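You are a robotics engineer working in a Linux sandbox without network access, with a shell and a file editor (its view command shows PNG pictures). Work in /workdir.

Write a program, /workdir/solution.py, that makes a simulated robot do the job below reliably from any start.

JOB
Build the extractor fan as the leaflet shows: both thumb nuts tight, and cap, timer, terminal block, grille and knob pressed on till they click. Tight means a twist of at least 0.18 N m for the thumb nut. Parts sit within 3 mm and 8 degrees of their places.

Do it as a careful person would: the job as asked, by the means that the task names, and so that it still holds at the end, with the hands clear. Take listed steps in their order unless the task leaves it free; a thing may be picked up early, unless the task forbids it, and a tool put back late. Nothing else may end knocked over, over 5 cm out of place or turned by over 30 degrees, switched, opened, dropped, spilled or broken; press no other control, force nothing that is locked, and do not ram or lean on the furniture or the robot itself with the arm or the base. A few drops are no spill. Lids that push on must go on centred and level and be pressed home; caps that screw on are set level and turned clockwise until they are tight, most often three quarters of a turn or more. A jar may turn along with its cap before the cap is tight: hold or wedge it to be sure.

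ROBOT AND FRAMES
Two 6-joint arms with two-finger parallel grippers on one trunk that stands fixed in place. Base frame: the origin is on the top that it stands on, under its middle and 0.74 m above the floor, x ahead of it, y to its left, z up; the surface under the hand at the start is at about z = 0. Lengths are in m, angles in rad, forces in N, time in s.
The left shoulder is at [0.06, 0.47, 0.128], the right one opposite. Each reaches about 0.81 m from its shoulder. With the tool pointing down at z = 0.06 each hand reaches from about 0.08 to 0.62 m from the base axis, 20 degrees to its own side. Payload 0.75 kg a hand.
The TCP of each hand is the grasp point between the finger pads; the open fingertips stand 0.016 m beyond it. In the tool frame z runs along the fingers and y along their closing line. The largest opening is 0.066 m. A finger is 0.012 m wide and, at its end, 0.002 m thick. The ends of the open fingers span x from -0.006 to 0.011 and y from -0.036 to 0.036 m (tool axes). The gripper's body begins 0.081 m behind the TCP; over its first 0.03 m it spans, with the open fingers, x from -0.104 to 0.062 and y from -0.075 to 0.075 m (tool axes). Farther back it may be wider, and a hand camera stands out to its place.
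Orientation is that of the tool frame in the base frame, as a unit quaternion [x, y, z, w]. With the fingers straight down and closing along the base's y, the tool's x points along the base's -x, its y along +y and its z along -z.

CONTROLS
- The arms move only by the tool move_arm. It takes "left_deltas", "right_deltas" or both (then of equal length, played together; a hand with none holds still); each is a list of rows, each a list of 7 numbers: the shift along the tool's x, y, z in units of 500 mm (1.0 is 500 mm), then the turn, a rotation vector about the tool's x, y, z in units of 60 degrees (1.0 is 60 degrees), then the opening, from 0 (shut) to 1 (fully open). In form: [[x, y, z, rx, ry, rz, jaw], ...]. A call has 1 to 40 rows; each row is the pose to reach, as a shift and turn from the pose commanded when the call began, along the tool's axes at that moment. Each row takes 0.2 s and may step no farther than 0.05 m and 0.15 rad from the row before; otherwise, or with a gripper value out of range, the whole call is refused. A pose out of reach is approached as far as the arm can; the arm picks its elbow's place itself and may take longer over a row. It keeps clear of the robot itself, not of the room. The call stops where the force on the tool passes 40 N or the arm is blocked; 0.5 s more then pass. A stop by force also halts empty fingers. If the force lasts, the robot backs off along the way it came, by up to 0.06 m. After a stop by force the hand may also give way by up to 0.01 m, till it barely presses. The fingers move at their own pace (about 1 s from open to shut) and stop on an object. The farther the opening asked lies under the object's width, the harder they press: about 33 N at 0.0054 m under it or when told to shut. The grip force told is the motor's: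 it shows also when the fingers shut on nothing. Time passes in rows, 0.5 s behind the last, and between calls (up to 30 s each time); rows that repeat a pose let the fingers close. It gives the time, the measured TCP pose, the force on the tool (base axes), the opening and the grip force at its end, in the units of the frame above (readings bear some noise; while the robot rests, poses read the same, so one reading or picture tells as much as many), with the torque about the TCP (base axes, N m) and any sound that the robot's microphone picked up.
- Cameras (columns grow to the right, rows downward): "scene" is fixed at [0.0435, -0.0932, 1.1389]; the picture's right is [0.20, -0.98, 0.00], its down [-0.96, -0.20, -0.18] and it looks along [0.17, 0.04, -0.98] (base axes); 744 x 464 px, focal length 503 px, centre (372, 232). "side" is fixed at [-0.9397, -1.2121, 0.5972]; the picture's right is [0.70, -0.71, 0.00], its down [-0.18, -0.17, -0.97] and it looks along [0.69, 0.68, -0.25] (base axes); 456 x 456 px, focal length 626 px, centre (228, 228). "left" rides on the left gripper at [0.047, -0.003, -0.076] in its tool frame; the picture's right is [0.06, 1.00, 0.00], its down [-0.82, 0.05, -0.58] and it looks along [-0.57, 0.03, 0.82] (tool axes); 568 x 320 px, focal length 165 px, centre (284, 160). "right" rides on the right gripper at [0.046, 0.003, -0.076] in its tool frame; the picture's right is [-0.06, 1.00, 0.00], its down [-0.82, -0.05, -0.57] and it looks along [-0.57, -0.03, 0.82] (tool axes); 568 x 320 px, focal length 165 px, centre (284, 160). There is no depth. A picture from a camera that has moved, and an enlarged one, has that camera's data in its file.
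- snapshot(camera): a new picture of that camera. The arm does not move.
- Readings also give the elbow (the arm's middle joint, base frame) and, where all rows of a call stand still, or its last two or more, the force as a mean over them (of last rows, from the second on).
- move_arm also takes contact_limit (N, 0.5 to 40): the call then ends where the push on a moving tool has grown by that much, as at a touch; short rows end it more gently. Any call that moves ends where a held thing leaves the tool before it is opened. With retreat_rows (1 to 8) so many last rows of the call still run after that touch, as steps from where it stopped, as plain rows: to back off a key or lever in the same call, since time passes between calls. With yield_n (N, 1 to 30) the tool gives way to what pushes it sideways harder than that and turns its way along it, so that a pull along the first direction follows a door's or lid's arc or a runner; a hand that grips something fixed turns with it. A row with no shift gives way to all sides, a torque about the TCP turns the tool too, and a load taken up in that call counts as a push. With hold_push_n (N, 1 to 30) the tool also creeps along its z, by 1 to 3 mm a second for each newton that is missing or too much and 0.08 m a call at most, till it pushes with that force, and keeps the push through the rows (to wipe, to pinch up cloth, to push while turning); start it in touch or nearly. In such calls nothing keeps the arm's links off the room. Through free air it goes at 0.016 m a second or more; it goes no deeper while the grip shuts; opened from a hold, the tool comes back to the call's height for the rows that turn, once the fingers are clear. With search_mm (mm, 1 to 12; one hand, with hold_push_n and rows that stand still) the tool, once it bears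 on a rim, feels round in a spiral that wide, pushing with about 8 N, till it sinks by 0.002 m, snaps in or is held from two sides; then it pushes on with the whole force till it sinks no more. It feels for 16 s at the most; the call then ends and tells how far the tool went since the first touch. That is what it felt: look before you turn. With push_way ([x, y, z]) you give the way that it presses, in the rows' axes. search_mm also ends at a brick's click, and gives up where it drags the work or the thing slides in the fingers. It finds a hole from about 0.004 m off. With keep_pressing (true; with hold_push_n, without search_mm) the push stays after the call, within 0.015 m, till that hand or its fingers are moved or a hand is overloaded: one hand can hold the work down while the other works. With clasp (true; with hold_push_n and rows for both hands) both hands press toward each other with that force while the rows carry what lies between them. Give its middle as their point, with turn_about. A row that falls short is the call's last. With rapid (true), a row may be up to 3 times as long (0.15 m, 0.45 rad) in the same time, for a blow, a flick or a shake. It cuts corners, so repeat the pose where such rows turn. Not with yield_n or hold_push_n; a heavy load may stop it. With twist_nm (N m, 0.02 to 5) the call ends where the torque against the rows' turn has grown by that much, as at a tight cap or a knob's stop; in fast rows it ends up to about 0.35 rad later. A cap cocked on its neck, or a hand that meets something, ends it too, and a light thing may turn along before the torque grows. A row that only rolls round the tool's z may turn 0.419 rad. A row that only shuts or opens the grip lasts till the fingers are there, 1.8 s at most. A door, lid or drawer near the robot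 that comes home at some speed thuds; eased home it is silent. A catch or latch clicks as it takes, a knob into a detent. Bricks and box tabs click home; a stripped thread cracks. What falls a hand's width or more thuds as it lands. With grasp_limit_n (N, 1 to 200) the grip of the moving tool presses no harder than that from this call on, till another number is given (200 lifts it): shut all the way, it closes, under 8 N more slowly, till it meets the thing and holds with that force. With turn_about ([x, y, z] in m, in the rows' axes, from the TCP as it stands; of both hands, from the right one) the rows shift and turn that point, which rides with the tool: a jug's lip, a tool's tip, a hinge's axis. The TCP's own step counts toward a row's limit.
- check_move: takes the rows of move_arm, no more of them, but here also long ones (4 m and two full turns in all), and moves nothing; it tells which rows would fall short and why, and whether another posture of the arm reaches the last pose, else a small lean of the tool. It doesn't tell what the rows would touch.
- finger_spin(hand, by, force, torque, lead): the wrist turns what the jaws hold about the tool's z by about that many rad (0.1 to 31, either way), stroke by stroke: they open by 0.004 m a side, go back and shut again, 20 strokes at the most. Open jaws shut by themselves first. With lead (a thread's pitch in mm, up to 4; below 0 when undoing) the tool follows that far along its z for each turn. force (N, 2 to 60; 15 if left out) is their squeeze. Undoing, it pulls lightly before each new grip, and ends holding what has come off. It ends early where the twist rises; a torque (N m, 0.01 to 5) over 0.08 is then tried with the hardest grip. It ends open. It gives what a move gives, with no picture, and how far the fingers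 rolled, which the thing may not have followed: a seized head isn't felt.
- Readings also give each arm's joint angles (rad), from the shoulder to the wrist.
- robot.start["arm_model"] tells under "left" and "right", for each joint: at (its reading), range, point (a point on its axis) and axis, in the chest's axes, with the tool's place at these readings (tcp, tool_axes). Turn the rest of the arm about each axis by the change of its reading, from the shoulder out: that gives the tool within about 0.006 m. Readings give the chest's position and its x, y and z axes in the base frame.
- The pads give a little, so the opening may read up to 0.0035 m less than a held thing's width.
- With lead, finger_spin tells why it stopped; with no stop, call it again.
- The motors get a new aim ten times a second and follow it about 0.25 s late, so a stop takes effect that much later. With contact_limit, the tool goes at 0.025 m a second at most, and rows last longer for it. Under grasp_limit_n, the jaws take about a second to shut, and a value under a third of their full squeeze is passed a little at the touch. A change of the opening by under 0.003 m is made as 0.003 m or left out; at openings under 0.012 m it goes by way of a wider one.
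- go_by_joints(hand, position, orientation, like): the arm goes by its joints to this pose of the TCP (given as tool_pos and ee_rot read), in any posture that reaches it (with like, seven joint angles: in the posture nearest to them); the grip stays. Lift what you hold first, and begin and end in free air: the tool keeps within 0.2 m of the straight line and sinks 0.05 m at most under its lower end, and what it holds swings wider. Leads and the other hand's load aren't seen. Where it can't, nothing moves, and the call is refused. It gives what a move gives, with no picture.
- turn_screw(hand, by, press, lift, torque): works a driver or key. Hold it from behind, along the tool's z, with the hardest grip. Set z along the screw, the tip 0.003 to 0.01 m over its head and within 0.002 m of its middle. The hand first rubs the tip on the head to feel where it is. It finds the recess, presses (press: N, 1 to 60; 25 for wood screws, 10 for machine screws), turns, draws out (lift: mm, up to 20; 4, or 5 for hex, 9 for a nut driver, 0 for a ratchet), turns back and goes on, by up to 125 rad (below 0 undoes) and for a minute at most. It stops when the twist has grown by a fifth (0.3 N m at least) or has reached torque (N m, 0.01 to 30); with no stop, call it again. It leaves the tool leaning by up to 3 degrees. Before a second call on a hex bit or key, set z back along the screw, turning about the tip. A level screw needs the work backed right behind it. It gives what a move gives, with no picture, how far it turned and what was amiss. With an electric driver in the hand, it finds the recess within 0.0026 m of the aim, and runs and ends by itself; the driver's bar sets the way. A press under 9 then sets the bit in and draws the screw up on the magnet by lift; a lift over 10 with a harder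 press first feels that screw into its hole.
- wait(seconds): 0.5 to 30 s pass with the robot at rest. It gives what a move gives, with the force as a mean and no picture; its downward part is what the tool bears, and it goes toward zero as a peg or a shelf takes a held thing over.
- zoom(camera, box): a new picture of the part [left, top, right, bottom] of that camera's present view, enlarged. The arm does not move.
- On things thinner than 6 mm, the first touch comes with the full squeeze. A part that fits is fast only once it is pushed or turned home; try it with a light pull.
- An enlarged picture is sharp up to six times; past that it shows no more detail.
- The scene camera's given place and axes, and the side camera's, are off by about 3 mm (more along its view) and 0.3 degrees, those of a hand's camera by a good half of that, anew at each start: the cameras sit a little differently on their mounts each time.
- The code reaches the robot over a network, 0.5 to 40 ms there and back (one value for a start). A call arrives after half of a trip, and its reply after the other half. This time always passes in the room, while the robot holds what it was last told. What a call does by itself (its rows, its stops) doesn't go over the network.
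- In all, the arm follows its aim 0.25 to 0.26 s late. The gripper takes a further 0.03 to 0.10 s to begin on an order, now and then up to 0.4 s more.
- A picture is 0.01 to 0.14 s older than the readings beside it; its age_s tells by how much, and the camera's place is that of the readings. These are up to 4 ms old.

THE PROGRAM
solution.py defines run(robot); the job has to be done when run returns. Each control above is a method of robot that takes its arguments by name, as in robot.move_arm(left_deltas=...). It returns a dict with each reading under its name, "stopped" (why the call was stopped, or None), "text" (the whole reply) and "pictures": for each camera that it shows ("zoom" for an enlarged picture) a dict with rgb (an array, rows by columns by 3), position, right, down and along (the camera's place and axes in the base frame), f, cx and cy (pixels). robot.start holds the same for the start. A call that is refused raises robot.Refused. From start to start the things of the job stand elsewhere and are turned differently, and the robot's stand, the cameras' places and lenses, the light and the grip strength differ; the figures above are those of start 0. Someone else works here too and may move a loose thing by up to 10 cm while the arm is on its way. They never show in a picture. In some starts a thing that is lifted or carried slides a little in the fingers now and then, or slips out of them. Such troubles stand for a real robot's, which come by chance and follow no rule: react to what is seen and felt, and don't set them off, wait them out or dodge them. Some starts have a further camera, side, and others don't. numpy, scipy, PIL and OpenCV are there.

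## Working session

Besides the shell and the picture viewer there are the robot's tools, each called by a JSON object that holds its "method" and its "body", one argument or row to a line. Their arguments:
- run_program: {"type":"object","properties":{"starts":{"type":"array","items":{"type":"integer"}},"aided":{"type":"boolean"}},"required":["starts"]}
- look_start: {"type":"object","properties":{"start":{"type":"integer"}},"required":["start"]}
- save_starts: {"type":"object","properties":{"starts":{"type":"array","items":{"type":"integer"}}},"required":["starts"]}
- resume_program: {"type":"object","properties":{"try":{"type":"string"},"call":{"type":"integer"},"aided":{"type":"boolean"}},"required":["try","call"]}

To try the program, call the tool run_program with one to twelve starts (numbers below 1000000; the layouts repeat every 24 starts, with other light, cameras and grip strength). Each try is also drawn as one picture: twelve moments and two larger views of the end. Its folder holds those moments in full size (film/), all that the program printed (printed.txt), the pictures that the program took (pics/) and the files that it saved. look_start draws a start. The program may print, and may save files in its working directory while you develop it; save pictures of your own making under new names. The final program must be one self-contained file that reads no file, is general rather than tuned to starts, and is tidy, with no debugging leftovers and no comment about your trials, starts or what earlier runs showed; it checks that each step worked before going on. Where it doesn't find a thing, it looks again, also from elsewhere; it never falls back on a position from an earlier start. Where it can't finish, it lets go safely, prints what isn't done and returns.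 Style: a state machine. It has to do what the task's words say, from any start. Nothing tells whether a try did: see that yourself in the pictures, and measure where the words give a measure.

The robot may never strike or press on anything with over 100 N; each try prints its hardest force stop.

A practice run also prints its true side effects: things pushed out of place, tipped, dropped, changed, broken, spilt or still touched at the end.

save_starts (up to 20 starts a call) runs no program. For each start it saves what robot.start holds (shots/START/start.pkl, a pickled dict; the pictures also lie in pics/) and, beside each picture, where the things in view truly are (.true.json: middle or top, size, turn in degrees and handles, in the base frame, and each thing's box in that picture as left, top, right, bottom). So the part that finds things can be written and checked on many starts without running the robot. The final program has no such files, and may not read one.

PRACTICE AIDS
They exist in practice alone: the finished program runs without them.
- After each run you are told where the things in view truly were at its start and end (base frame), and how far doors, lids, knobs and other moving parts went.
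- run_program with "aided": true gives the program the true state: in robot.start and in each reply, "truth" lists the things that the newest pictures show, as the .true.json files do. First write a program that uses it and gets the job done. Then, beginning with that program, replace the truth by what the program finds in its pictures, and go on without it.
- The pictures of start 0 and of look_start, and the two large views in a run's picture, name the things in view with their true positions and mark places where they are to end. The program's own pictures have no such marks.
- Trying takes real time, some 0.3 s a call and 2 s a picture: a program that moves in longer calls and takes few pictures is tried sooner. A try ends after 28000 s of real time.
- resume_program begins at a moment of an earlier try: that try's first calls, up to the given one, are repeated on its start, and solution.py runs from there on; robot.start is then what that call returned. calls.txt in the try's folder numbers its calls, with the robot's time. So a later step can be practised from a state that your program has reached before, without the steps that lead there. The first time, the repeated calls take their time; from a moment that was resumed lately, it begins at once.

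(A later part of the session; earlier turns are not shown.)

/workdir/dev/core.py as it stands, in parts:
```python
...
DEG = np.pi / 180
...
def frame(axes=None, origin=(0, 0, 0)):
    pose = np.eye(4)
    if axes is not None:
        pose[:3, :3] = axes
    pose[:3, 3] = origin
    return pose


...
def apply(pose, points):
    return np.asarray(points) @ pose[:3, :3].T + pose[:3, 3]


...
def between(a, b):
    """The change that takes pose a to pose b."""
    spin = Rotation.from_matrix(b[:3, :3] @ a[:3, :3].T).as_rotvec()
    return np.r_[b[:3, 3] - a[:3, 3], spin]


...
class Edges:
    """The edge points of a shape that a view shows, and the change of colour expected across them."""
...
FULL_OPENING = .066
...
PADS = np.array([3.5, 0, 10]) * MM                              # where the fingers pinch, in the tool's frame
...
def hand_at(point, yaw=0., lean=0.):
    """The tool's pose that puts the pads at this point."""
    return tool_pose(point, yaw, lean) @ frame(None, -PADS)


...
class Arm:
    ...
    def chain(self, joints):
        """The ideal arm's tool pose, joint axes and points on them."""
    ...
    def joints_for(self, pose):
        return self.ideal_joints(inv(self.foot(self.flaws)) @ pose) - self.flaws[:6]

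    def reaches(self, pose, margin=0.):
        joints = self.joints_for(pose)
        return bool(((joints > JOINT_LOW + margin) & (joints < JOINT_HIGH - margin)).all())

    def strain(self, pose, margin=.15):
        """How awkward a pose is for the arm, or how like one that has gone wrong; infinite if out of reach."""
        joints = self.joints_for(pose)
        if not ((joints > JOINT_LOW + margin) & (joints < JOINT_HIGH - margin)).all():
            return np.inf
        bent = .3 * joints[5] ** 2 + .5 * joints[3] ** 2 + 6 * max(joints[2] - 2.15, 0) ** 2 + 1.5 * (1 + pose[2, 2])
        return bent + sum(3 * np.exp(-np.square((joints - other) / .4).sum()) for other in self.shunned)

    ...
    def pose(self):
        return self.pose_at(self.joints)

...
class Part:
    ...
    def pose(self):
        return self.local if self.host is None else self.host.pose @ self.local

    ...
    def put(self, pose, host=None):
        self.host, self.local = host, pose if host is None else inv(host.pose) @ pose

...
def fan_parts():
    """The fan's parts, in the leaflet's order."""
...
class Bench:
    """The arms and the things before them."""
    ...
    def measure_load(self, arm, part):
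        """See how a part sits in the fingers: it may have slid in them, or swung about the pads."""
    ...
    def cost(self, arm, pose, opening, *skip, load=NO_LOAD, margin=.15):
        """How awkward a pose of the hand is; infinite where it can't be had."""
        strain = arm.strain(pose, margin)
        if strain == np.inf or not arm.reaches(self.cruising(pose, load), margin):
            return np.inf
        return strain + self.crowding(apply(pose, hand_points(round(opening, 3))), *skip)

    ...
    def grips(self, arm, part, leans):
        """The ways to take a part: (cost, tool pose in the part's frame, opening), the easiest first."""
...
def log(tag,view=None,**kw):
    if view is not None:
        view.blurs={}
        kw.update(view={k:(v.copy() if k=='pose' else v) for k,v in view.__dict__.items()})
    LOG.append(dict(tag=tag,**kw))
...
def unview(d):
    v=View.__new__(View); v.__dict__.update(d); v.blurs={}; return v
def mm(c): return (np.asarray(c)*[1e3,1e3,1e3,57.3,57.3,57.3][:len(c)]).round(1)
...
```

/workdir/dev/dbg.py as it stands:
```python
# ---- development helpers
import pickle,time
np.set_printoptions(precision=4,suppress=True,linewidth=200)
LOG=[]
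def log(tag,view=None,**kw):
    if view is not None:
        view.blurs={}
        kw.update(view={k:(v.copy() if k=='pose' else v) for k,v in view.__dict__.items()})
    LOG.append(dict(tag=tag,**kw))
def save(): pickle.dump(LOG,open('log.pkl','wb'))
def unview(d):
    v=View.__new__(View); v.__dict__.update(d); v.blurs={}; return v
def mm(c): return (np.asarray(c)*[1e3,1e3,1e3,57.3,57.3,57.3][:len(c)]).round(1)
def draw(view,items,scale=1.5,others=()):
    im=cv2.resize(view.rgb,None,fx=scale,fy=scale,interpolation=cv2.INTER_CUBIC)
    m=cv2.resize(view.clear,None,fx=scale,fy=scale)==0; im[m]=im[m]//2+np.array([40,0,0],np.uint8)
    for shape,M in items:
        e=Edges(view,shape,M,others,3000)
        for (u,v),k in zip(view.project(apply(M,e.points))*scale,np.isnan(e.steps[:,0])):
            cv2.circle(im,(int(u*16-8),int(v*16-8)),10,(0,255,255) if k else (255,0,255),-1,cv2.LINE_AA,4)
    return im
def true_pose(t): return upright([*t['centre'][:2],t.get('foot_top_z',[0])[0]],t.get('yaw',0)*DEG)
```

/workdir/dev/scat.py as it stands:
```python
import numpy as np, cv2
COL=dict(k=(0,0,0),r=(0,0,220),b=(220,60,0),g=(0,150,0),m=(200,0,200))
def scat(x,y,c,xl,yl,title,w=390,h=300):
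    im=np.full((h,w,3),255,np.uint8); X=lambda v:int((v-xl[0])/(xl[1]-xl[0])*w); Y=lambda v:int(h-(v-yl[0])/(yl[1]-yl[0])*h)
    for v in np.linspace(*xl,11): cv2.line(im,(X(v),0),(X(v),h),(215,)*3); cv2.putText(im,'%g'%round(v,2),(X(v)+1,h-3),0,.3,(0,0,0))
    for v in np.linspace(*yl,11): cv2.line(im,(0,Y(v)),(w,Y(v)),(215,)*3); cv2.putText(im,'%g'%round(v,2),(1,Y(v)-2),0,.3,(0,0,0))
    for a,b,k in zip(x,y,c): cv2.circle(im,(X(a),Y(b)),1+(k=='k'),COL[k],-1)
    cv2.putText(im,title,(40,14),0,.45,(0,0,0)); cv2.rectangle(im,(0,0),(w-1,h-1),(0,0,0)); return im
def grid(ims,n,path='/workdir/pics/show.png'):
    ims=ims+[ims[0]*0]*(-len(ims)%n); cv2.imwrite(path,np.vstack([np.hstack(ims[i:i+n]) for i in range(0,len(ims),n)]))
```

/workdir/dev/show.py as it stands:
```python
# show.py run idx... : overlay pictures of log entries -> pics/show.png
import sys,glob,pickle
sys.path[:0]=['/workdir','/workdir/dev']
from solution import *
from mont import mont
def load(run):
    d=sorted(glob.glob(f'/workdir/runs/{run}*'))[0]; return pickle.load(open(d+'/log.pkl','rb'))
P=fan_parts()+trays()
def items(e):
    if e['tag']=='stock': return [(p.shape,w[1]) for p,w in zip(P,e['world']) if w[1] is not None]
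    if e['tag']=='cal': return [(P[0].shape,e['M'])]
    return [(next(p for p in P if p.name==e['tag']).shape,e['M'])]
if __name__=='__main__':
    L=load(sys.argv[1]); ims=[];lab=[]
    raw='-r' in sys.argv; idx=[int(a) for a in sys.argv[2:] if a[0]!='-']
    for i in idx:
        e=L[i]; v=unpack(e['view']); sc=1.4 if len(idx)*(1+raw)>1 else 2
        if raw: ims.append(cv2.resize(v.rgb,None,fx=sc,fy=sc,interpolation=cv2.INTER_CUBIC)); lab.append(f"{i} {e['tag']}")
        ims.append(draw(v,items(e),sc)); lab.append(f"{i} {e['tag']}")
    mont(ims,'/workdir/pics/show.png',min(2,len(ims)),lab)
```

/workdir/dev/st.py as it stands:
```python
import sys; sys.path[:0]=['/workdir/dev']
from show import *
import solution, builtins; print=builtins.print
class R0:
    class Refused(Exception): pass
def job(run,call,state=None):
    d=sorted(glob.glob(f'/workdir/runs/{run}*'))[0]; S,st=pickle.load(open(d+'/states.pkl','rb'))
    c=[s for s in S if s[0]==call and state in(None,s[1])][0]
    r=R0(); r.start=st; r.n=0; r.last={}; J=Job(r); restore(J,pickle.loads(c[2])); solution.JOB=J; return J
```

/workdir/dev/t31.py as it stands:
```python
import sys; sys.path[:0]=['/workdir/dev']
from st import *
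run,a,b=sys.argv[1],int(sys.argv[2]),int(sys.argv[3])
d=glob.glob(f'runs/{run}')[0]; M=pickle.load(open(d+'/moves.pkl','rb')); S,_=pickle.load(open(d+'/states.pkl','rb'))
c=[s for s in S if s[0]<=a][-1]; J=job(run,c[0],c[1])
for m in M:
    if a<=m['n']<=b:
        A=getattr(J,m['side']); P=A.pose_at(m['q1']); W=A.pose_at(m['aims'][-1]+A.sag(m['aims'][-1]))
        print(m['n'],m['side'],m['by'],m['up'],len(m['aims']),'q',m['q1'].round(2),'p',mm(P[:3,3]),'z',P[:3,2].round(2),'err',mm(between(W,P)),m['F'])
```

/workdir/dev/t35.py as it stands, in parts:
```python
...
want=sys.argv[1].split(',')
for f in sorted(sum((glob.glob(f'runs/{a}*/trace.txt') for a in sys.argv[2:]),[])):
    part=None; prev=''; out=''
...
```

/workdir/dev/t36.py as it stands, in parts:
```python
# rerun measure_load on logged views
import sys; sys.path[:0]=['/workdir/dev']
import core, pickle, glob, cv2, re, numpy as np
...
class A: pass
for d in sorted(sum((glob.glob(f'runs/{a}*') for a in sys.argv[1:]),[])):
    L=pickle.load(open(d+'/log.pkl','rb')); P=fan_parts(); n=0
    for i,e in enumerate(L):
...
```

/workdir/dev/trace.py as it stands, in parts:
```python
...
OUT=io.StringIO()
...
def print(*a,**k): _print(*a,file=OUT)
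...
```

```bash
cd /workdir && cat > dev/t37.py <<'E'
# collect measure_load candidates for all logged views
import sys; sys.path[:0]=['/workdir/dev']
import core, pickle, glob, cv2, re, numpy as np
from core import *
def unpack(d):
    v=unview(dict(d)); v.rgb=cv2.imdecode(d['rgb'],1); v.clear=cv2.imdecode(d['clear'],0); return v
class A: pass
C=[]; _f=core.fit
def f2(*a,**k):
    r=_f(*a,**k); C.append((r[0],r[1],len(Edges(a[0][0],a[1],r[0])))); return r
core.fit=f2; OUT={}
for d in sorted(sum((glob.glob(f'runs/{a}*') for a in sys.argv[2:]),[])):
    L=pickle.load(open(d+'/log.pkl','rb')); P=fan_parts(); n=0; op={}; o=0
    for l in open(d+'/trace.txt'):
        w=l.split()
        if w[:1]==['grip']: o=float(w[1])
        if w[:1]==['load']: op[int(w[1])]=o
    for i,e in enumerate(L):
        if 'load' not in e or i not in op: continue
        p=P[e['i']]; a=A(); a.pose=e['load']; a.opening=op[i]; v=unpack(e['view']); a.look=lambda *x:v
        p.put(e['before'],a); C.clear()
        try: Bench.measure_load(None,a,p)
        except Trouble: pass
        T=a.pose[:3,:3].T; pads=apply(a.pose,PADS)
        f=lambda M:mm(np.r_[T@(apply(M@inv(e['before']),pads)-pads),T@between(e['before'],M)[3:]])
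        OUT[d[5:],i,p.name]=[(s,n,f(M),between(e['before'],M)[2]) for M,s,n in C]
pickle.dump(OUT,open(sys.argv[1],'wb'))
E
(python dev/t37.py /tmp/c1.pkl 031 029_start1 029_start2 > /tmp/a.txt & python dev/t37.py /tmp/c2.pkl 032 029_start4 029_start7 > /tmp/b.txt; wait); cat > dev/t38.py <<'E'
import pickle,numpy as np
C={**pickle.load(open('/tmp/c1.pkl','rb')),**pickle.load(open('/tmp/c2.pkl','rb'))}
for k in [('032_start1',83,'capacitor'),('031_start3',81,'capacitor'),('032_start27',83,'capacitor'),('032_start4',86,'timer'),('032_start12',47,'cap'),('031_start8',42,'motor'),('032_start4',47,'cap'),('032_start1',87,'capacitor')]:
    print(k)
    for s,n,c,dz in C[k]: print('    %.2f %d'%(s,n),c[[0,1,2,4]])
E
python dev/t38.py
```

```text
('032_start1', 83, 'capacitor')
    0.68 216 [-0.9  1.   0.6  0.2]
    0.94 84 [ -2.1   0.8  -0.9 -17. ]
    0.94 84 [ -2.3   0.8  -0.8 -17.7]
    0.93 71 [ -0.9   0.8  -1.6 -12.8]
('031_start3', 81, 'capacitor')
    0.90 66 [-0.9  0.   0.5  0. ]
    0.93 99 [-1.4  0.  -0.3 -4.7]
    0.89 68 [0.2 0.  0.8 6.8]
    0.90 68 [-0.4  0.   0.8  3.3]
('032_start27', 83, 'capacitor')
    0.91 66 [ 0.4 -0.3 -0.2 -0. ]
    0.96 103 [ 1.4 -0.2  3.8 12.1]
    0.96 93 [ 1.5 -0.2  3.7 12.6]
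    0.79 82 [-0.2 -0.2 -1.2 -6.2]
('032_start4', 86, 'timer')
    0.75 133 [-0.6 -0.7 -0.3 -0. ]
    0.63 215 [-1.4 -1.3  0.7 -7.9]
    0.82 214 [-1.4 -1.3  1.  -7.5]
    0.78 134 [-0.5 -2.   1.1  4. ]
('032_start12', 47, 'cap')
    0.49 129 [ 1.5  0.1 -4.2  0.1]
    0.71 83 [  2.2  -0.1   0.7 -15.8]
    0.50 130 [ 1.3  0.1 -4.   1.6]
    0.47 129 [ 1.   1.  -3.2 -1.2]
    0.37 163 [-3.6  3.9  4.2  1.7]
    0.70 103 [  1.8   0.1   1.5 -17. ]
    0.45 89 [ -3.5   0.7   4.7 -16.8]
('031_start8', 42, 'motor')
    0.66 521 [ 0.4 -0.4 -1.3 -0.2]
    0.81 496 [ 0.1 -0.5 -0.3 -5.9]
    0.81 494 [ 0.  -0.5 -0.2 -5.9]
    0.81 496 [ 0.1 -0.5 -0.3 -6. ]
('032_start4', 47, 'cap')
    0.50 132 [ 1.9 -0.7 -3.5  0. ]
    0.72 85 [  3.6   0.1   0.4 -16.1]
    0.72 140 [ 0.4  0.4 -0.6  5.4]
    0.72 141 [ 0.4  0.4 -0.6  6. ]
('032_start1', 87, 'capacitor')
    0.87 72 [ 0.7 -0.2 -0.6 -0.1]
    0.89 83 [-0.5 -0.1 -0.1 -4.8]
    0.86 73 [-0.  -0.2 -0.1 -2.5]
    0.85 65 [ -0.4  -0.2  -1.8 -10.6]
```

```bash
cd /workdir && python dev/t31.py 032_start12 822 840 | cut -c1-200; python dev/t31.py 032_start18 657 664| cut -c1-200; cat dev/t28.py; cat > dev/t39.py <<'E'
import sys; sys.path[:0]=['/workdir/dev']
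from st import *
J=job('032_start12',822,'inspect'); p=J.part; A=J.left
for yaw in range(0,360,30):
  for lean in (-20,0,25,45):
    pose=hand_at(p.middle, yaw*DEG, lean * DEG) @ frame(None, (-.015, 0, -.071)); c=J.cost(A,pose,FULL_OPENING)
    if A.reaches(pose): print(yaw,lean,A.joints_for(pose).round(2),round(A.strain(pose),1),c, mm(A.chain(A.joints_for(pose))[2][3]-A.shoulder))
for leans in ([0],[20,-20,25,-25,30,-30]):
  for c,g,o in J.grips(A,p,leans)[:6]: print('grip',round(c,1),A.joints_for(p.pose@g).round(2),mm(A.chain(A.joints_for(p.pose@g))[2][3]-A.shoulder))
E
python dev/t39.py
```

```text
822 left travel fly 26 q [-1.04 -0.18  2.41  0.37  1.59 -2.69] p [182.  536.9 108.3] z [-0.01 -0.71 -0.7 ] err [ 0.3  2.  33.7  0.7 -0.1 -0.4] [0.2, 0.2, 3.1]
824 left travel fly 4 q [-1.04 -0.24  2.37  0.37  1.69 -2.65] p [181.7 536.3 133.3] z [-0.01 -0.71 -0.7 ] err [-1.7 -1.9 -4.2 -0.8  0.7 -0.1] [0.8, 1.8, -4.3]
826 left travel fly 26 q [-0.16 -0.18  1.86  0.    1.43 -0.13] p [359.  520.6 197.8] z [-0.01 -0.   -1.  ] err [-3.2  0.3 -0.5 -0.3 -0.2 -0.2] [-6.7, -0.7, -4.4]
829 left travel fly 27 q [-1.04 -0.18  2.41  0.37  1.6  -2.69] p [181.3 536.6 108.3] z [-0.   -0.71 -0.7 ] err [-0.4  1.7 33.7  0.6 -0.1 -0.2] [0.2, 1.0, 4.1]
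831 left travel fly 4 q [-1.04 -0.25  2.37  0.37  1.69 -2.65] p [180.7 536.5 133.2] z [-0.   -0.71 -0.71] err [-2.  -1.4 -4.2 -0.6  0.6 -0.1] [0.0, 1.5, -5.2]
833 left travel fly 26 q [-0.16 -0.18  1.86  0.    1.43 -0.12] p [359.7 520.  198. ] z [-0. -0. -1.] err [-2.5 -0.4 -0.3 -0.1 -0.3 -0.1] [-6.1, 0.2, -3.3]
836 left travel fly 27 q [-1.04 -0.18  2.41  0.37  1.6  -2.69] p [182.1 536.9 108.5] z [-0.01 -0.71 -0.7 ] err [ 0.4  2.  33.9  0.4 -0.2 -0.4] [0.4, 0.1, 4.3]
838 left travel fly 4 q [-1.04 -0.24  2.37  0.37  1.69 -2.65] p [181.  536.3 133.3] z [-0.01 -0.71 -0.7 ] err [-2.5 -1.9 -4.1 -0.6  0.9  0. ] [0.5, 0.0, -6.1]
840 left travel fly 26 q [-0.16 -0.17  1.86  0.    1.43 -0.12] p [359.8 520.5 198. ] z [-0. -0. -1.] err [-2.4  0.2 -0.3 -0.1 -0.3 -0.1] [-5.9, -0.6, -2.4]
658 right travel fly 26 q [ 1.65  0.93  0.73 -0.94  1.34  1.54] p [178.3 132.7 103.3] z [ 0.74  0.19 -0.65] err [ 0.7 -0.1  8.6  0.7  0.6 -0.5] [-1.2, 3.3, 3.9]
660 right travel settle 3 q [ 1.65  0.93  0.76 -0.96  1.32  1.57] p [178.7 132.3  93.5] z [ 0.74  0.19 -0.64] err [ 1.2 -0.2  7.8  0.9  0.3 -0.5] [-0.4, 3.9, 2.5]
661 right creep _ 2 q [ 1.65  0.93  0.76 -0.95  1.32  1.57] p [178.7 132.5  92.4] z [ 0.74  0.19 -0.65] err [ 1.4 -1.2  7.9  0.6  0.5 -0.7] [0.2, -7.3, 1.3]
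662 right creep _ 4 q [ 1.65  0.93  0.76 -0.95  1.32  1.57] p [178.6 132.5  92.2] z [ 0.74  0.19 -0.65] err [ 1.7 -2.1 11.7  0.3  0.7 -0.9] [0.9, -7.3, 0.3]
663 right relax put_back 2 q [ 1.65  0.94  0.76 -0.95  1.32  1.56] p [178.6 132.5  92. ] z [ 0.74  0.19 -0.65] err [-0.   0.  -0.2 -0.1 -0.  -0. ] [0.8, -7.2, 1.5]
664 right grip _ 2 q [ 1.65  0.93  0.77 -0.95  1.31  1.57] p [178.3 132.9  90.5] z [ 0.74  0.2  -0.65] err [-0.3  0.4 -1.8 -0.   0.1  0.3] [-1.1, 5.8, 1.9]
import sys,re,collections; sys.path[:0]=['/workdir/dev']
from core import *
from scat import scat,grid
class R0:
    class Refused(Exception): pass
r=R0(); r.start=pickle.load(open('shots/12/start.pkl','rb')); J=Job(r); A=J.left
D=pickle.load(open('runs/030_start12/chk.pkl','rb'))
for k,n in collections.Counter(re.sub(r'[-\d.]+','#',t)[:230] for _,t in D).most_common(6): print(n,k)
F=[]
for P,t in D:
    bad='row 3' in t and 'body' in t; hp=apply(P,hand_points(.066)); _,ax,pts=A.chain(A.joints_for(P))
    rad=norm((hp-A.shoulder)[:,:2],axis=1); seg=pts[2]-pts[1]; s=np.clip((hp-pts[1])@seg/(seg@seg),0,1); up=norm(hp-pts[1]-s[:,None]*seg,axis=1)
    F.append((bad,'body' in t,'short' in t,rad[hp[:,2]<.18].min(),up.min(),norm(hp[:,:2],axis=1).min(),norm(P[:2,3]-A.shoulder[:2]),J.fixed.distances(hp,.1).min(),A.joints_for(P)[2]))
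F=np.array(F); c=['r' if f[0] else 'm' if f[1] else 'b' if f[2] else 'g' for f in F]; near=F[:,6]<.27; cn=[x for x,n in zip(c,near) if n]
grid([scat(F[near,3],F[near,4],cn,(.05,.25),(0,.25),'radial vs upper arm'),scat(F[near,6],F[near,7],cn,(.1,.3),(0,.1),'tcp radial vs fixed dist'),scat(F[near,8],F[near,7],cn,(2,3),(0,.1),'elbow vs fixed'),scat(F[~near,5],F[~near,7],[x for x,n in zip(c,near) if not n],(0,.2),(0,.1),'mast')],4)
0 -20 [-0.09 -0.24  2.4  -0.03  1.29 -0.04] 0.5 0.461811532325503 [235.8  22.3 138.1]
0 0 [-0.16 -0.65  2.61  0.    1.15 -0.12] 1.3 inf [140.9  22.4 161.3]
0 25 [-0.84 -1.27  2.85  0.34  1.24 -0.85] 3.4 inf [ 20.4  22.7 142.8]
0 45 [-2.8  -0.9   2.96  0.26  1.79 -2.79] inf inf [-63.3  22.8  92. ]
30 -20 [-0.34 -0.24  2.41  0.06  1.29  0.19] 0.5 0.4967159893497291 [220.7  79.  138.2]
30 0 [-0.22 -0.66  2.61  0.    1.15  0.34] 1.3 inf [138.4  31.6 161.3]
30 25 [ 0.7  -1.18  2.84 -0.42  1.31  1.33] 3.6 inf [ 34.  -28.6 142.7]
30 45 [ 2.07 -0.8   2.93 -0.37  1.68  2.72] inf inf [-38.5 -70.   91.7]
60 -20 [-0.59 -0.31  2.46  0.16  1.27  0.43] 0.7 0.8082902066362598 [179.2 120.7 138.3]
60 0 [-0.28 -0.68  2.62  0.    1.16  0.8 ] 1.5 inf [131.7  38.4 161.4]
60 25 [ 0.75 -0.85  2.76 -0.43  1.32  1.95] 3.6 inf [ 71.3 -65.9 142.5]
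60 45 [ 1.36 -0.46  2.78 -0.49  1.45  2.66] 5.0 inf [  29.3 -138.    91.6]
90 -20 [-0.84 -0.43  2.56  0.24  1.25  0.67] 1.3 inf [122.5 136.  138.3]
90 0 [-0.32 -0.72  2.64  0.    1.18  1.29] 1.9 inf [122.4  40.9 161.4]
90 25 [ 0.58 -0.6   2.65 -0.37  1.32  2.31] 3.3 inf [122.2 -79.6 142.5]
90 45 [ 0.93 -0.22  2.58 -0.44  1.43  2.74] 3.9 inf [ 122.1 -163.    91.5]
120 -20 [-1.07 -0.63  2.68  0.31  1.25  0.94] 2.1 inf [ 65.7 120.9 138.3]
120 0 [-0.33 -0.76  2.66  0.    1.21  1.8 ] 2.6 inf [113.2  38.4 161.4]
120 25 [ 0.36 -0.43  2.55 -0.27  1.35  2.6 ] 3.1 inf [173.2 -66.  142.6]
120 45 [ 0.57 -0.06  2.41 -0.33  1.49  2.85] inf inf [ 214.9 -138.3   91.6]
150 -20 [-1.28 -0.92  2.8   0.35  1.33  1.29] 3.2 inf [ 24.1  79.4 138.1]
150 0 [-0.29 -0.81  2.68  0.    1.24  2.37] 3.4 inf [106.4  31.7 161.3]
150 25 [ 0.14 -0.33  2.47 -0.16  1.38  2.85] inf inf [210.6 -28.7 142.7]
150 45 [ 0.24  0.04  2.28 -0.2   1.55  2.98] inf inf [282.9 -70.5  91.9]
180 -20 [-1.2  -1.32  2.87  0.33  1.43  1.96] 4.4 inf [  8.9  22.8 138. ]
180 0 [-0.21 -0.83  2.69  0.    1.25  2.97] inf inf [103.9  22.4 161.3]
210 -20 [ 0.96 -1.19  2.86 -0.35  1.42 -1.58] 3.9 inf [ 24.  -34.3 137.9]
210 0 [-0.12 -0.83  2.69  0.    1.25 -2.7 ] 3.9 inf [106.4  13.1 161.3]
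210 25 [-0.33 -0.29  2.43  0.08  1.4  -2.94] inf inf [210.8  73.3 143. ]
240 -20 [ 0.86 -0.82  2.77 -0.34  1.3  -1.09] 2.8 inf [ 65.5 -75.9 137.7]
240 0 [-0.06 -0.79  2.68  0.    1.23 -2.11] 3.0 inf [113.1   6.4 161.3]
240 25 [-0.57 -0.36  2.48  0.2   1.37 -2.7 ] 3.0 inf [173.5 110.7 143. ]
240 45 [-0.7   0.02  2.31  0.24  1.53 -2.86] inf inf [215.4 183.2  92.5]
270 -20 [ 0.64 -0.56  2.65 -0.29  1.25 -0.78] 1.8 inf [122.2 -91.1 137.7]
270 0 [-0.03 -0.75  2.66  0.    1.2  -1.56] 2.3 inf [122.4   3.9 161.3]
270 25 [-0.79 -0.48  2.57  0.31  1.34 -2.44] 3.1 inf [122.5 124.5 143.1]
270 45 [-1.04 -0.1   2.46  0.37  1.47 -2.74] 3.3 9.650989309717481 [122.6 208.1  92.5]
300 -20 [ 0.4  -0.39  2.53 -0.22  1.26 -0.52] 1.1 inf [179.  -76.  137.8]
300 0 [-0.05 -0.7   2.64  0.    1.18 -1.06] 1.8 inf [131.6   6.3 161.3]
300 25 [-1.   -0.67  2.68  0.4   1.32 -2.14] 3.3 inf [ 71.5 110.9 143. ]
300 45 [-1.41 -0.28  2.64  0.47  1.42 -2.64] 4.1 inf [ 29.8 183.4  92.4]
330 -20 [ 0.16 -0.28  2.44 -0.13  1.28 -0.28] 0.6 0.6325954064085397 [220.6 -34.5 137.9]
330 0 [-0.09 -0.67  2.62  0.    1.16 -0.58] 1.4 inf [138.4  13.1 161.3]
330 25 [-1.14 -0.94  2.79  0.45  1.33 -1.73] 3.6 inf [ 34.1  73.6 142.9]
330 45 [-1.89 -0.55  2.83  0.5   1.48 -2.57] 5.3 inf [-38.3 115.6  92.2]
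grip 8.7 [-0.1  -0.03  2.52 -0.05  1.14 -0.02] [230.3  22.5  62. ]
grip 8.8 [-0.22 -0.03  2.52  0.02  1.14  0.07] [226.7  50.4  62.1]
grip 9.6 [-0.34 -0.04  2.53  0.1   1.13  0.16] [215.9  76.5  62.1]
grip 11.2 [-0.22 -0.1   2.57  0.02  1.08  0.07] [211.1  46.3  70.8]
```

```bash
cd /workdir; wc -l src/*.py; cat mk.sh; cat src/g_job.py
```

```text
   78 src/a_math.py
  343 src/b_vision.py
   97 src/c_shapes.py
  334 src/d_arm.py
  221 src/e_parts.py
  359 src/f_bench.py
  446 src/g_job.py
 1878 total
#!/bin/bash
# mk.sh [run call]: a traced program, optionally resuming at a state of an earlier run
cd /workdir; cat src/[a-z]_*.py dev/dbg.py > dev/core.py; cat dev/core.py dev/trace.py > solution.py
if [ -n "$1" ]; then python - "$@" <<'P'
import sys,pickle,glob,zlib,base64
d=glob.glob(f'runs/{sys.argv[1]}*')[0]; S,st=pickle.load(open(d+'/states.pkl','rb'))
c=[s for s in S if s[0]==int(sys.argv[2]) and (len(sys.argv)<4 or s[1]==sys.argv[3])][0]
open('solution.py','a').write('import zlib,base64\nRESUME=zlib.decompress(base64.b64decode(%r))\n'%base64.b64encode(zlib.compress(pickle.dumps((*c,st)))))
print(d,c[:2])
P
fi
[ -f dev/extra.py ] && cat dev/extra.py >> solution.py
python -c "import solution"


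# ---------------------------------------------------------------- the job

PARKED = {'left': tool_pose([.36, .52, .2]), 'right': tool_pose([.36, -.47, .2])}
# Where the hands' cameras look for a part that the scene camera does not show.
LOOKOUTS = {'left': ((.3, .3), (.15, .25), (.35, .45), (.22, .08)), 'right': ((.28, -.15), (.12, -.15), (.25, 0))}
# Where a part is tried against its seat, in mm from where the seat is seen.
PROBES = ((0, 0), (0, 0), (0, 0), (.6, 0), (-.6, 0), (0, .6), (0, -.6))
TIGHT = .26                 # N m: the twist that a nut is given, well over the least that will do
SOFT_SQUEEZE = 9            # N
PATIENCE = 70               # states spent on one part before the job is given up


class Job(Bench):
    """The state machine: each state is a method that returns the next state."""

    def __init__(self, robot):
        super().__init__(robot)
        self.todo, self.calibrated = list(self.parts), []
        self.arm = self.eye = self.left                     # the arm at work, and the one whose camera guides it
        self.grip = self.opening = self.spot = None         # how the part is taken, and where it is set down
        self.taken_from = self.held_at = self.held_width = None
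        self.steps = self.presses = self.strokes = 0        # what has been spent on the present part

    @property
    def part(self):
        return self.todo[0]

    def other(self, arm):
        return self.right if arm is self.left else self.left

    def run(self, state):
        while state:
            self.steps += 1
            try:
                state = state() if self.steps <= PATIENCE else self.give_up()
            except (Trouble, self.robot.Refused) as trouble:
                print(f'{self.part.name if self.todo else "parking"}: {trouble}')
                state = self.recover if self.todo else self.finish

    # -- handling

    def load_of(self, arm):
        return self.part.corners(pose=self.part.local) if self.todo and self.part.host is arm else NO_LOAD

    def fly(self, arm, pose):
        """Go up, across and down."""
        load = self.load_of(arm)
        aloft = arm.drawn_in(self.cruising(arm.pose, load), .01)
        aloft = arm.pose if aloft is None else aloft
        if arm.astray:
            arm.travel(aloft, pace=.015)
            arm.regain_aim()
        way = [aloft, self.cruising(pose, load), pose]
        arm.travel(*[b for a, b in zip([arm.pose] + way, way) if np.abs(a - b).max() > .002] or [pose])

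    def park(self, *arms):
        for arm in arms:
            if np.abs(arm.pose - PARKED[arm.side]).max() > .05:
                self.fly(arm, PARKED[arm.side])

    def engage(self, arm):
        """Put this arm to work, and the other out of its way."""
        self.arm = self.eye = arm
        self.park(self.other(arm))
        return arm

    def take_up(self, arm, part, tool, opening):
        """Come down over a part, look once more, grip it and lift it a little."""
        grip, above = inv(part.pose) @ tool, max(.04, part.size[2] - part.pinch[2] + .01)
        arm.jaw = opening
        self.fly(arm, raised(tool, above))
        self.measure(arm, part, ON_TABLE)
        if norm((part.pose @ grip - tool)[:3, 3]) > .004:
            arm.travel(raised(part.pose @ grip, above))
        arm.settle(part.pose @ grip, MM)
        arm.grip(0, SOFT_SQUEEZE if part.soft else 200)
        if not -.003 < opening - arm.opening < .02 + .01 * part.soft or arm.opening < .001:
            raise Trouble('the fingers did not close on it')
        self.taken_from, self.held_at, self.held_width = part.pose, apply(grip, PADS), arm.opening
        part.put(part.pose, arm)
        arm.travel(raised(arm.pose, .028), pace=.01)
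        self.check_load(arm, part)

    def check_load(self, arm, part):
        self.measure_load(arm, part)
        if norm(apply(part.local, self.held_at) - PADS) > .008:
            raise Trouble('it has slid in the fingers')

    def carry_over(self, arm, part, pose):
        """Bring the held part high over this pose, and see how it has come through."""
        self.fly(arm, self.cruising(pose @ inv(part.local), self.load_of(arm)))
        self.check_load(arm, part)

    def released(self, arm, part):
        """The opening that lets a part go."""
        return FULL_OPENING if part.soft else min(arm.opening + .01, FULL_OPENING)

    def let_go(self, arm, part):
        arm.relax()
        arm.grip(self.released(arm, part))
        arm.travel(raised(arm.pose, .045), pace=.01)

    def set_down(self, arm, part, pose):
        """From above, lower the held part to this pose: by sight if it shows in the fingers, else by touch."""
        arm.travel(raised(pose @ inv(part.local), .028))
        try:
            self.measure_load(arm, part)
        except Trouble:
            arm.lower_to_touch(.028)
        else:
            arm.settle(raised(pose @ inv(part.local), .002), .002)
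            arm.push(max(part.pose[2, 3] - pose[2, 3], 0), 1.5)
        part.put(frame(pose[:3, :3], [*part.pose[:2, 3], pose[2, 3]]))
        self.let_go(arm, part)

    def put_back(self):
        """Return what is still held to where it was taken from, and open the hands."""
        arm, part = self.arm, self.part
        if part.host is arm:
            arm.take(self.robot.wait(seconds=1.))
            if arm.opening > max(.7 * self.held_width, .001):
                self.park(self.other(arm))
                self.fly(arm, raised(self.taken_from @ inv(part.local), .028))
                self.set_down(arm, part, self.taken_from)
            else:
                part.lose()
        for arm in self.arms:
            if arm.jaw == 0:
                arm.relax()
                arm.grip(self.released(arm, part))

    # -- the states: getting ready

    def survey(self):
        """With the arms out of the way, see where everything is."""
        self.park(*self.arms)
        self.take_stock(self.scene_view())
        if self.plate.known and self.left not in self.calibrated:
            return self.learn_left
        if self.part is not self.plate and self.right not in self.calibrated:
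            return self.learn_right
        if not self.part.known:
            return self.sweep
        return self.place_plate if self.part is self.plate else self.inspect

    def sweep(self):
        """Look for the part with the hands' cameras."""
        for arm in sorted(self.arms, key=lambda arm: len(arm.shunned)):
            self.engage(arm).jaw = FULL_OPENING
            for x, y in LOOKOUTS[arm.side]:
                cost, pose = self.viewpoint(arm, np.array([x, y, 0]), .17, leans=(0,))
                if cost < np.inf:
                    self.fly(arm, pose)
                    if self.find(arm.look(), self.part):
                        return self.survey if self.part is self.plate else self.inspect
        self.part.ruled_out = []
        raise Trouble('it is not in sight')

    def learn_left(self):
        seen_at = self.plate.pose
        self.calibrate(self.engage(self.left), (.015, .015, 1e-5, 1e-5, 1e-5, .02))
        self.park(self.left)
        self.correct_scene(seen_at)
        self.calibrated.append(self.left)
        return self.survey

    def learn_right(self):
        self.calibrate(self.engage(self.right), [1e-5] * 6)
        self.calibrated.append(self.right)
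        return self.survey

    def place_plate(self):
        """Bring the back plate to where both arms reach all of it."""
        arm, plate, goal = self.engage(self.left), self.plate, self.building_site()
        grips = [hand_at(plate.pinch, yaw * DEG) for yaw in (86, 266)]
        grip = min(grips, key=lambda g: max(abs(arm.joints_for(pose @ g)[5]) for pose in (plate.pose, goal)))
        self.take_up(arm, plate, plate.pose @ grip, .018)
        grip, start = inv(plate.local), upright(self.taken_from[:3, 3], yaw_of(plate.pose))
        over = upright(goal[:3, 3], yaw_of(start))
        swing = (arm.joints_for(goal @ grip) - arm.joints_for(over @ grip))[5]
        swing += wrapped(yaw_of(goal) - yaw_of(over) - swing)
        way = [*np.linspace(start, over, 6), *(over @ upright((0, 0, 0), a) for a in np.linspace(0, swing, 19)[1:])]
        swept = np.vstack([apply(pose, plate.footprint(.003)) for pose in way])
        height = next((h for h in (.028, .05, .07) if self.crowding(swept + (h - .01) * UP, plate) < np.inf), .11)
        arm.travel(*[raised(pose, height) @ grip for pose in (start, over)], pace=.02)
        arm.travel(*[raised(pose, height) @ grip for pose in way[11::6]])
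        self.set_down(arm, plate, goal)
        self.measure(arm, plate, ON_TABLE)
        return self.done

    # -- the states: fetching a part

    def inspect(self):
        """Take a close look at the part; where it could lie in two ways, look from a second side."""
        part, distance = self.part, .06 + self.part.size[0] / 2
        cost, pose, arm = easiest_first([(cost + 10 * (arm.sign * part.middle[1] > .1), pose, arm) for arm in self.arms
                                         for cost, pose in [self.viewpoint(arm, part.middle, distance)]])[0]
        if cost == np.inf:
            raise Trouble('it is out of reach')
        self.engage(arm).jaw = FULL_OPENING
        self.fly(arm, pose)
        if part.fast or self.strokes:
            return self.check
        part.put(part.pose)
        views = [arm.look(part.corners(.025))]
        fits, guesses = self.identify(views, part)
        if len(fits) > 1 and fits[1][0] > fits[0][0] - .15:
            yaws = bearing(pose[:3, 1]) + np.array([-30, 0, 30, 150, 180, 210]) * DEG
            self.fly(arm, self.viewpoint(arm, part.middle, distance, yaws, (25, 45))[1])
            fits, _ = self.identify(views + [arm.look(part.corners(.025))], part, guesses)
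        if not fits or fits[0][0] < SEEN:
            part.ruled_out.append(part.pose[:3, 3])
            part.lose()
            raise Trouble('it is not where it was seen')
        part.put(fits[0][1])
        if part.on_seat():
            return self.check
        return self.find_top if part.sides == 2 else self.plan

    def find_top(self):
        """Tell a block's top from its foot."""
        arm, part = self.arm, self.part
        flip = frame(np.diag([1, -1, -1]), part.size * UP)
        if not stands(part):
            ends = [(*self.viewpoint(arm, part.middle, .07, [bearing(-pose[:3, 2])], (20, 35)), pose)
                    for pose in (part.pose, part.pose @ flip)]
            cost, tool, pose = easiest_first(ends)[0]
            part.put(pose)
            self.fly(arm, tool)
        if not self.top_is_marked(arm, part):
            part.put(part.pose @ flip)
        return self.plan

    def plan(self):
        """Choose the arm and the grip: straight to the seat if that can be, else by way of a free spot."""
        part = self.part
        way = stands(part) and self.way_to_seat(part, self.arms)
        if way:
            self.arm, self.grip, self.opening, self.spot = *way, None
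            return self.pick
        as_it_is = [np.eye(3) if stands(part) else part.pose[:3, :3]]
        tipped = [QUARTER_X, QUARTER_Y, QUARTER_X.T, QUARTER_Y.T] if part.pose[2, 2] < -.5 else [np.eye(3)]
        choices = [(tipped, TIPPING_LEANS)] * (not stands(part)) + [(as_it_is, (0,)), (as_it_is, (25, -25, 40))]
        for (faces, leans), arm in itertools.product(choices, self.arms):
            attitudes = [turn_z(yaw * DEG) @ face for yaw in range(0, 360, 30) for face in faces]
            way = self.way_to_spot(arm, part, attitudes, leans)
            if way:
                self.arm, self.grip, self.opening, self.spot = way
                return self.pick
        raise Trouble('there is no way to take it')

    def pick(self):
        self.take_up(self.engage(self.arm), self.part, self.part.pose @ self.grip, self.opening)
        return self.mount if self.spot is None else self.relay

    def relay(self):
        """Set the part down where it can be taken better."""
        self.carry_over(self.arm, self.part, self.spot)
        self.set_down(self.arm, self.part, self.spot)
        return self.inspect

    # -- the states: fitting a part

    def choose_seat(self):
        grip = raised(inv(self.part.local), .003)
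        cost, seat = self.easiest_seat(self.arm, self.part, grip, self.released(self.arm, self.part), .02)
        if cost == np.inf:
            raise Trouble('it sits badly in the fingers')
        return seat

    def mount(self):
        """Bring the part over its seat and feel it in. The hood hides its seat from the hand that holds it."""
        arm, part = self.arm, self.part
        eye = self.eye = self.other(arm) if part is self.hood else arm
        if eye is not arm:
            eye.jaw = FULL_OPENING
            self.fly(eye, hand_at(self.plate.middle, eye.sign * np.pi / 2, 45 * DEG) @ frame(None, (-.03, 0, -.17)))
            self.measure(eye, self.plate, ON_TABLE)
        self.carry_over(arm, part, part.on.pose @ self.choose_seat())
        self.measure(eye, self.plate, ON_TABLE)
        seat, arm.sounds = self.choose_seat(), ''
        for probe in PROBES:
            arm.travel(raised(part.on.pose @ seat @ inv(part.local), part.entry + .016), pace=.015)
            if eye is arm:
                self.measure(arm, self.plate, ON_TABLE)
                self.check_load(arm, part)
            else:
                self.measure(eye, part, ASKEW)
            goal = part.on.pose @ seat
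            tool = moved(goal, np.r_[probe, 0, 0, 0, 0] * MM) @ inv(part.local)
            arm.settle(raised(tool, part.entry + .0025))
            arm.push(max(arm.pose[2, 3] - tool[2, 3] - part.entry + .0035, 0), 2)
            height = part.pose[2, 3] - goal[2, 3]
            if height < part.entry - .0022:
                break
        else:
            raise Trouble('it does not go in')
        try:
            if part.soft:
                arm.rise_to(tool[2, 3] + part.short)
            else:
                arm.push(max(height - part.short, 0), 2)
                arm.push_to_click(24 * part.clicks)
        finally:
            part.put(part.pose, part.on)
            part.fast = part.clicks and 'snap' in arm.sounds
        self.let_go(arm, part)
        if part.soft:
            part.put(goal, part.on)
        return self.check

    def check(self):
        """See how the part sits, and what it still needs."""
        part = self.part
        if part is self.hood:
            part.put(part.pose)
        else:
            self.measure(self.eye, self.plate, ON_TABLE)
        self.measure(self.eye, part, ASKEW)
        part.put(part.pose, part.on)
        home = part.on_seat() and abs((part.local[:3, 3] - part.seat)[2]) < .0025
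        if not (home and part.fast):
            if part in self.nuts and (self.strokes or part.on_seat()):
                return self.steady
            if part.clicks and part.on_seat() and self.presses < 2:
                return self.press
        if home or part.fast:
            part.put(part.on.pose @ upright([*part.local[:2, 3], part.seat[2]], yaw_of(part.local)), part.on)
            return self.done
        part.put(part.pose)
        self.presses = 0
        return self.plan

    def press(self):
        """Press the part home with the shut fingertips."""
        part = self.part
        poses = [tool_pose(apply(part.pose, part.size * UP), yaw * DEG, lean * DEG) @ frame(None, -TIP)
                 for yaw in range(0, 360, 30) for lean in (0, 15)]
        _, pose, arm = easiest_first([(self.cost(arm, raised(pose, .004), 0.), pose, arm)
                                      for pose in poses for arm in self.arms])[0]
        self.engage(arm)
        self.presses += 1
        arm.jaw, arm.sounds = 0, ''
        self.fly(arm, raised(pose, .02))
        arm.settle(raised(pose, .003), MM)
        arm.push(.003 + max((part.local[:3, 3] - part.seat)[2], 0), 2)
        part.fast |= arm.push_to_click(28)
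        arm.relax()
        arm.jaw = min(part.width + .01, FULL_OPENING)
        arm.travel(raised(arm.pose, .045), pace=.01)
        return self.check

    def steady(self):
        """With the other hand, hold the fan down, so that it cannot turn along with the nut."""
        arm = next((arm for arm in (self.arm, *self.arms) if self.screwing_poses(arm)), None)
        pose = arm and self.steadying_pose(self.other(arm))
        if pose is None:
            raise Trouble('the hands cannot both reach the fan')
        if arm is not self.arm:
            self.engage(arm)
        helper = self.other(arm)
        arm.jaw, helper.jaw = self.part.width + .01, 0
        self.fly(arm, raised(self.screwing_poses(arm)[0], .045))
        self.fly(helper, raised(pose, .02))
        helper.settle(raised(pose, .003), .003)
        helper.push(.005, 6)
        return self.tighten

    def steadying_pose(self, helper):
        """Where shut fingers can bear on the hood, clear of the hand that rolls round over the nut; or None."""
        stud, ways = self.part.middle, []
        spots = apply(self.hood.pose, list(itertools.product(np.linspace(-.085, .085, 8), np.linspace(-.065, .065, 6), [.066])))
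        for spot, yaw, lean in itertools.product(spots, range(0, 360, 15), (20, 35, 50)):
            pose = tool_pose(spot, yaw * DEG, lean * DEG) @ frame(None, -TIP)
            if norm(spot - stud) > .1 and helper.reaches(pose):
                x, y, z = (apply(pose, hand_points(0.)) - stud).T
                gap = (np.hypot(x, y) - np.interp(z, (.04, .06, .085), (.055, .09, .125))).min()
                if gap > .012:
                    ways.append((self.cost(helper, raised(pose, .008), 0.) - 40 * min(gap, .04), pose))
        return next((pose for cost, pose in easiest_first(ways) if cost < np.inf), None)

    def screwing_poses(self, arm):
        """The poses of the hand over the nut, first the one from which it can roll farthest clockwise."""
        poses = [tool_pose(apply(self.part.pose, self.part.pinch) + PADS[2] * UP, yaw * DEG) for yaw in range(0, 360, 10)]
        return sorted((pose for pose in poses if arm.reaches(pose, .1) and arm.reaches(raised(pose, .045))),
                      key=lambda pose: arm.sign * arm.joints_for(pose)[5])

    def tighten(self):
        """Screw the nut down, stroke by stroke, until it takes the twist that is asked for."""
        arm, nut, idle, torques = self.arm, self.part, [], [0., 0.]
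        axes = self.screwing_poses(arm)[0][:3, :3]
        for _ in range(14):
            arm.travel(frame(axes, apply(nut.pose, nut.pinch) + .045 * UP))
            self.measure(arm, self.plate, ON_TABLE)
            self.measure(arm, nut, ON_TABLE)
            if not arm.settle(frame(axes, apply(nut.pose, nut.pinch) + PADS[2] * UP)):
                continue
            arm.grip(0)
            if abs(arm.opening - nut.width) > .004:
                raise Trouble('the fingers did not close on it')
            self.strokes += 1
            loose = (nut.local[:3, 3] - nut.seat)[2] > .0022
            while arm.sign * arm.joints[5] < 2.7 and np.mean(torques[-2:]) < TIGHT:
                step = 1.9 if loose else np.clip(3.5 * (TIGHT - max(torques[-2:])), .12, 1)
                torque = arm.twist(min(step, 2.8 - arm.sign * arm.joints[5]))
                idle += [torque] * int(loose)
                torques.append(torque - np.median(idle or [.07]))
            nut.fast = bool(np.mean(torques[-2:]) >= TIGHT)
            self.let_go(arm, nut)
            if nut.fast:
                return self.check
        raise Trouble('it does not get tight')

    # -- the states: going on, and ending

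    def done(self):
        part = self.todo.pop(0)
        print(f'{part.name}: in place')
        if part in self.nuts:
            self.merge_into_hood(part)
        self.steps = self.presses = self.strokes = 0
        self.left.shunned, self.right.shunned = [], []
        return self.survey if self.todo else self.finish

    def recover(self):
        """After a setback, begin that step anew, in another posture if there is a choice."""
        for arm in {self.arm, self.eye}:
            arm.shunned.append(arm.bound_for)
        self.put_back()
        return self.survey

    def give_up(self):
        for step in (self.put_back, self.finish) if self.todo else ():
            with contextlib.suppress(Trouble, self.robot.Refused):
                step()
        print('Not done:', ', '.join(part.name for part in self.todo) or 'parking the arms')

    def finish(self):
        self.park(*self.arms)


def run(robot):
    job = Job(robot)
    job.run(job.survey)
```

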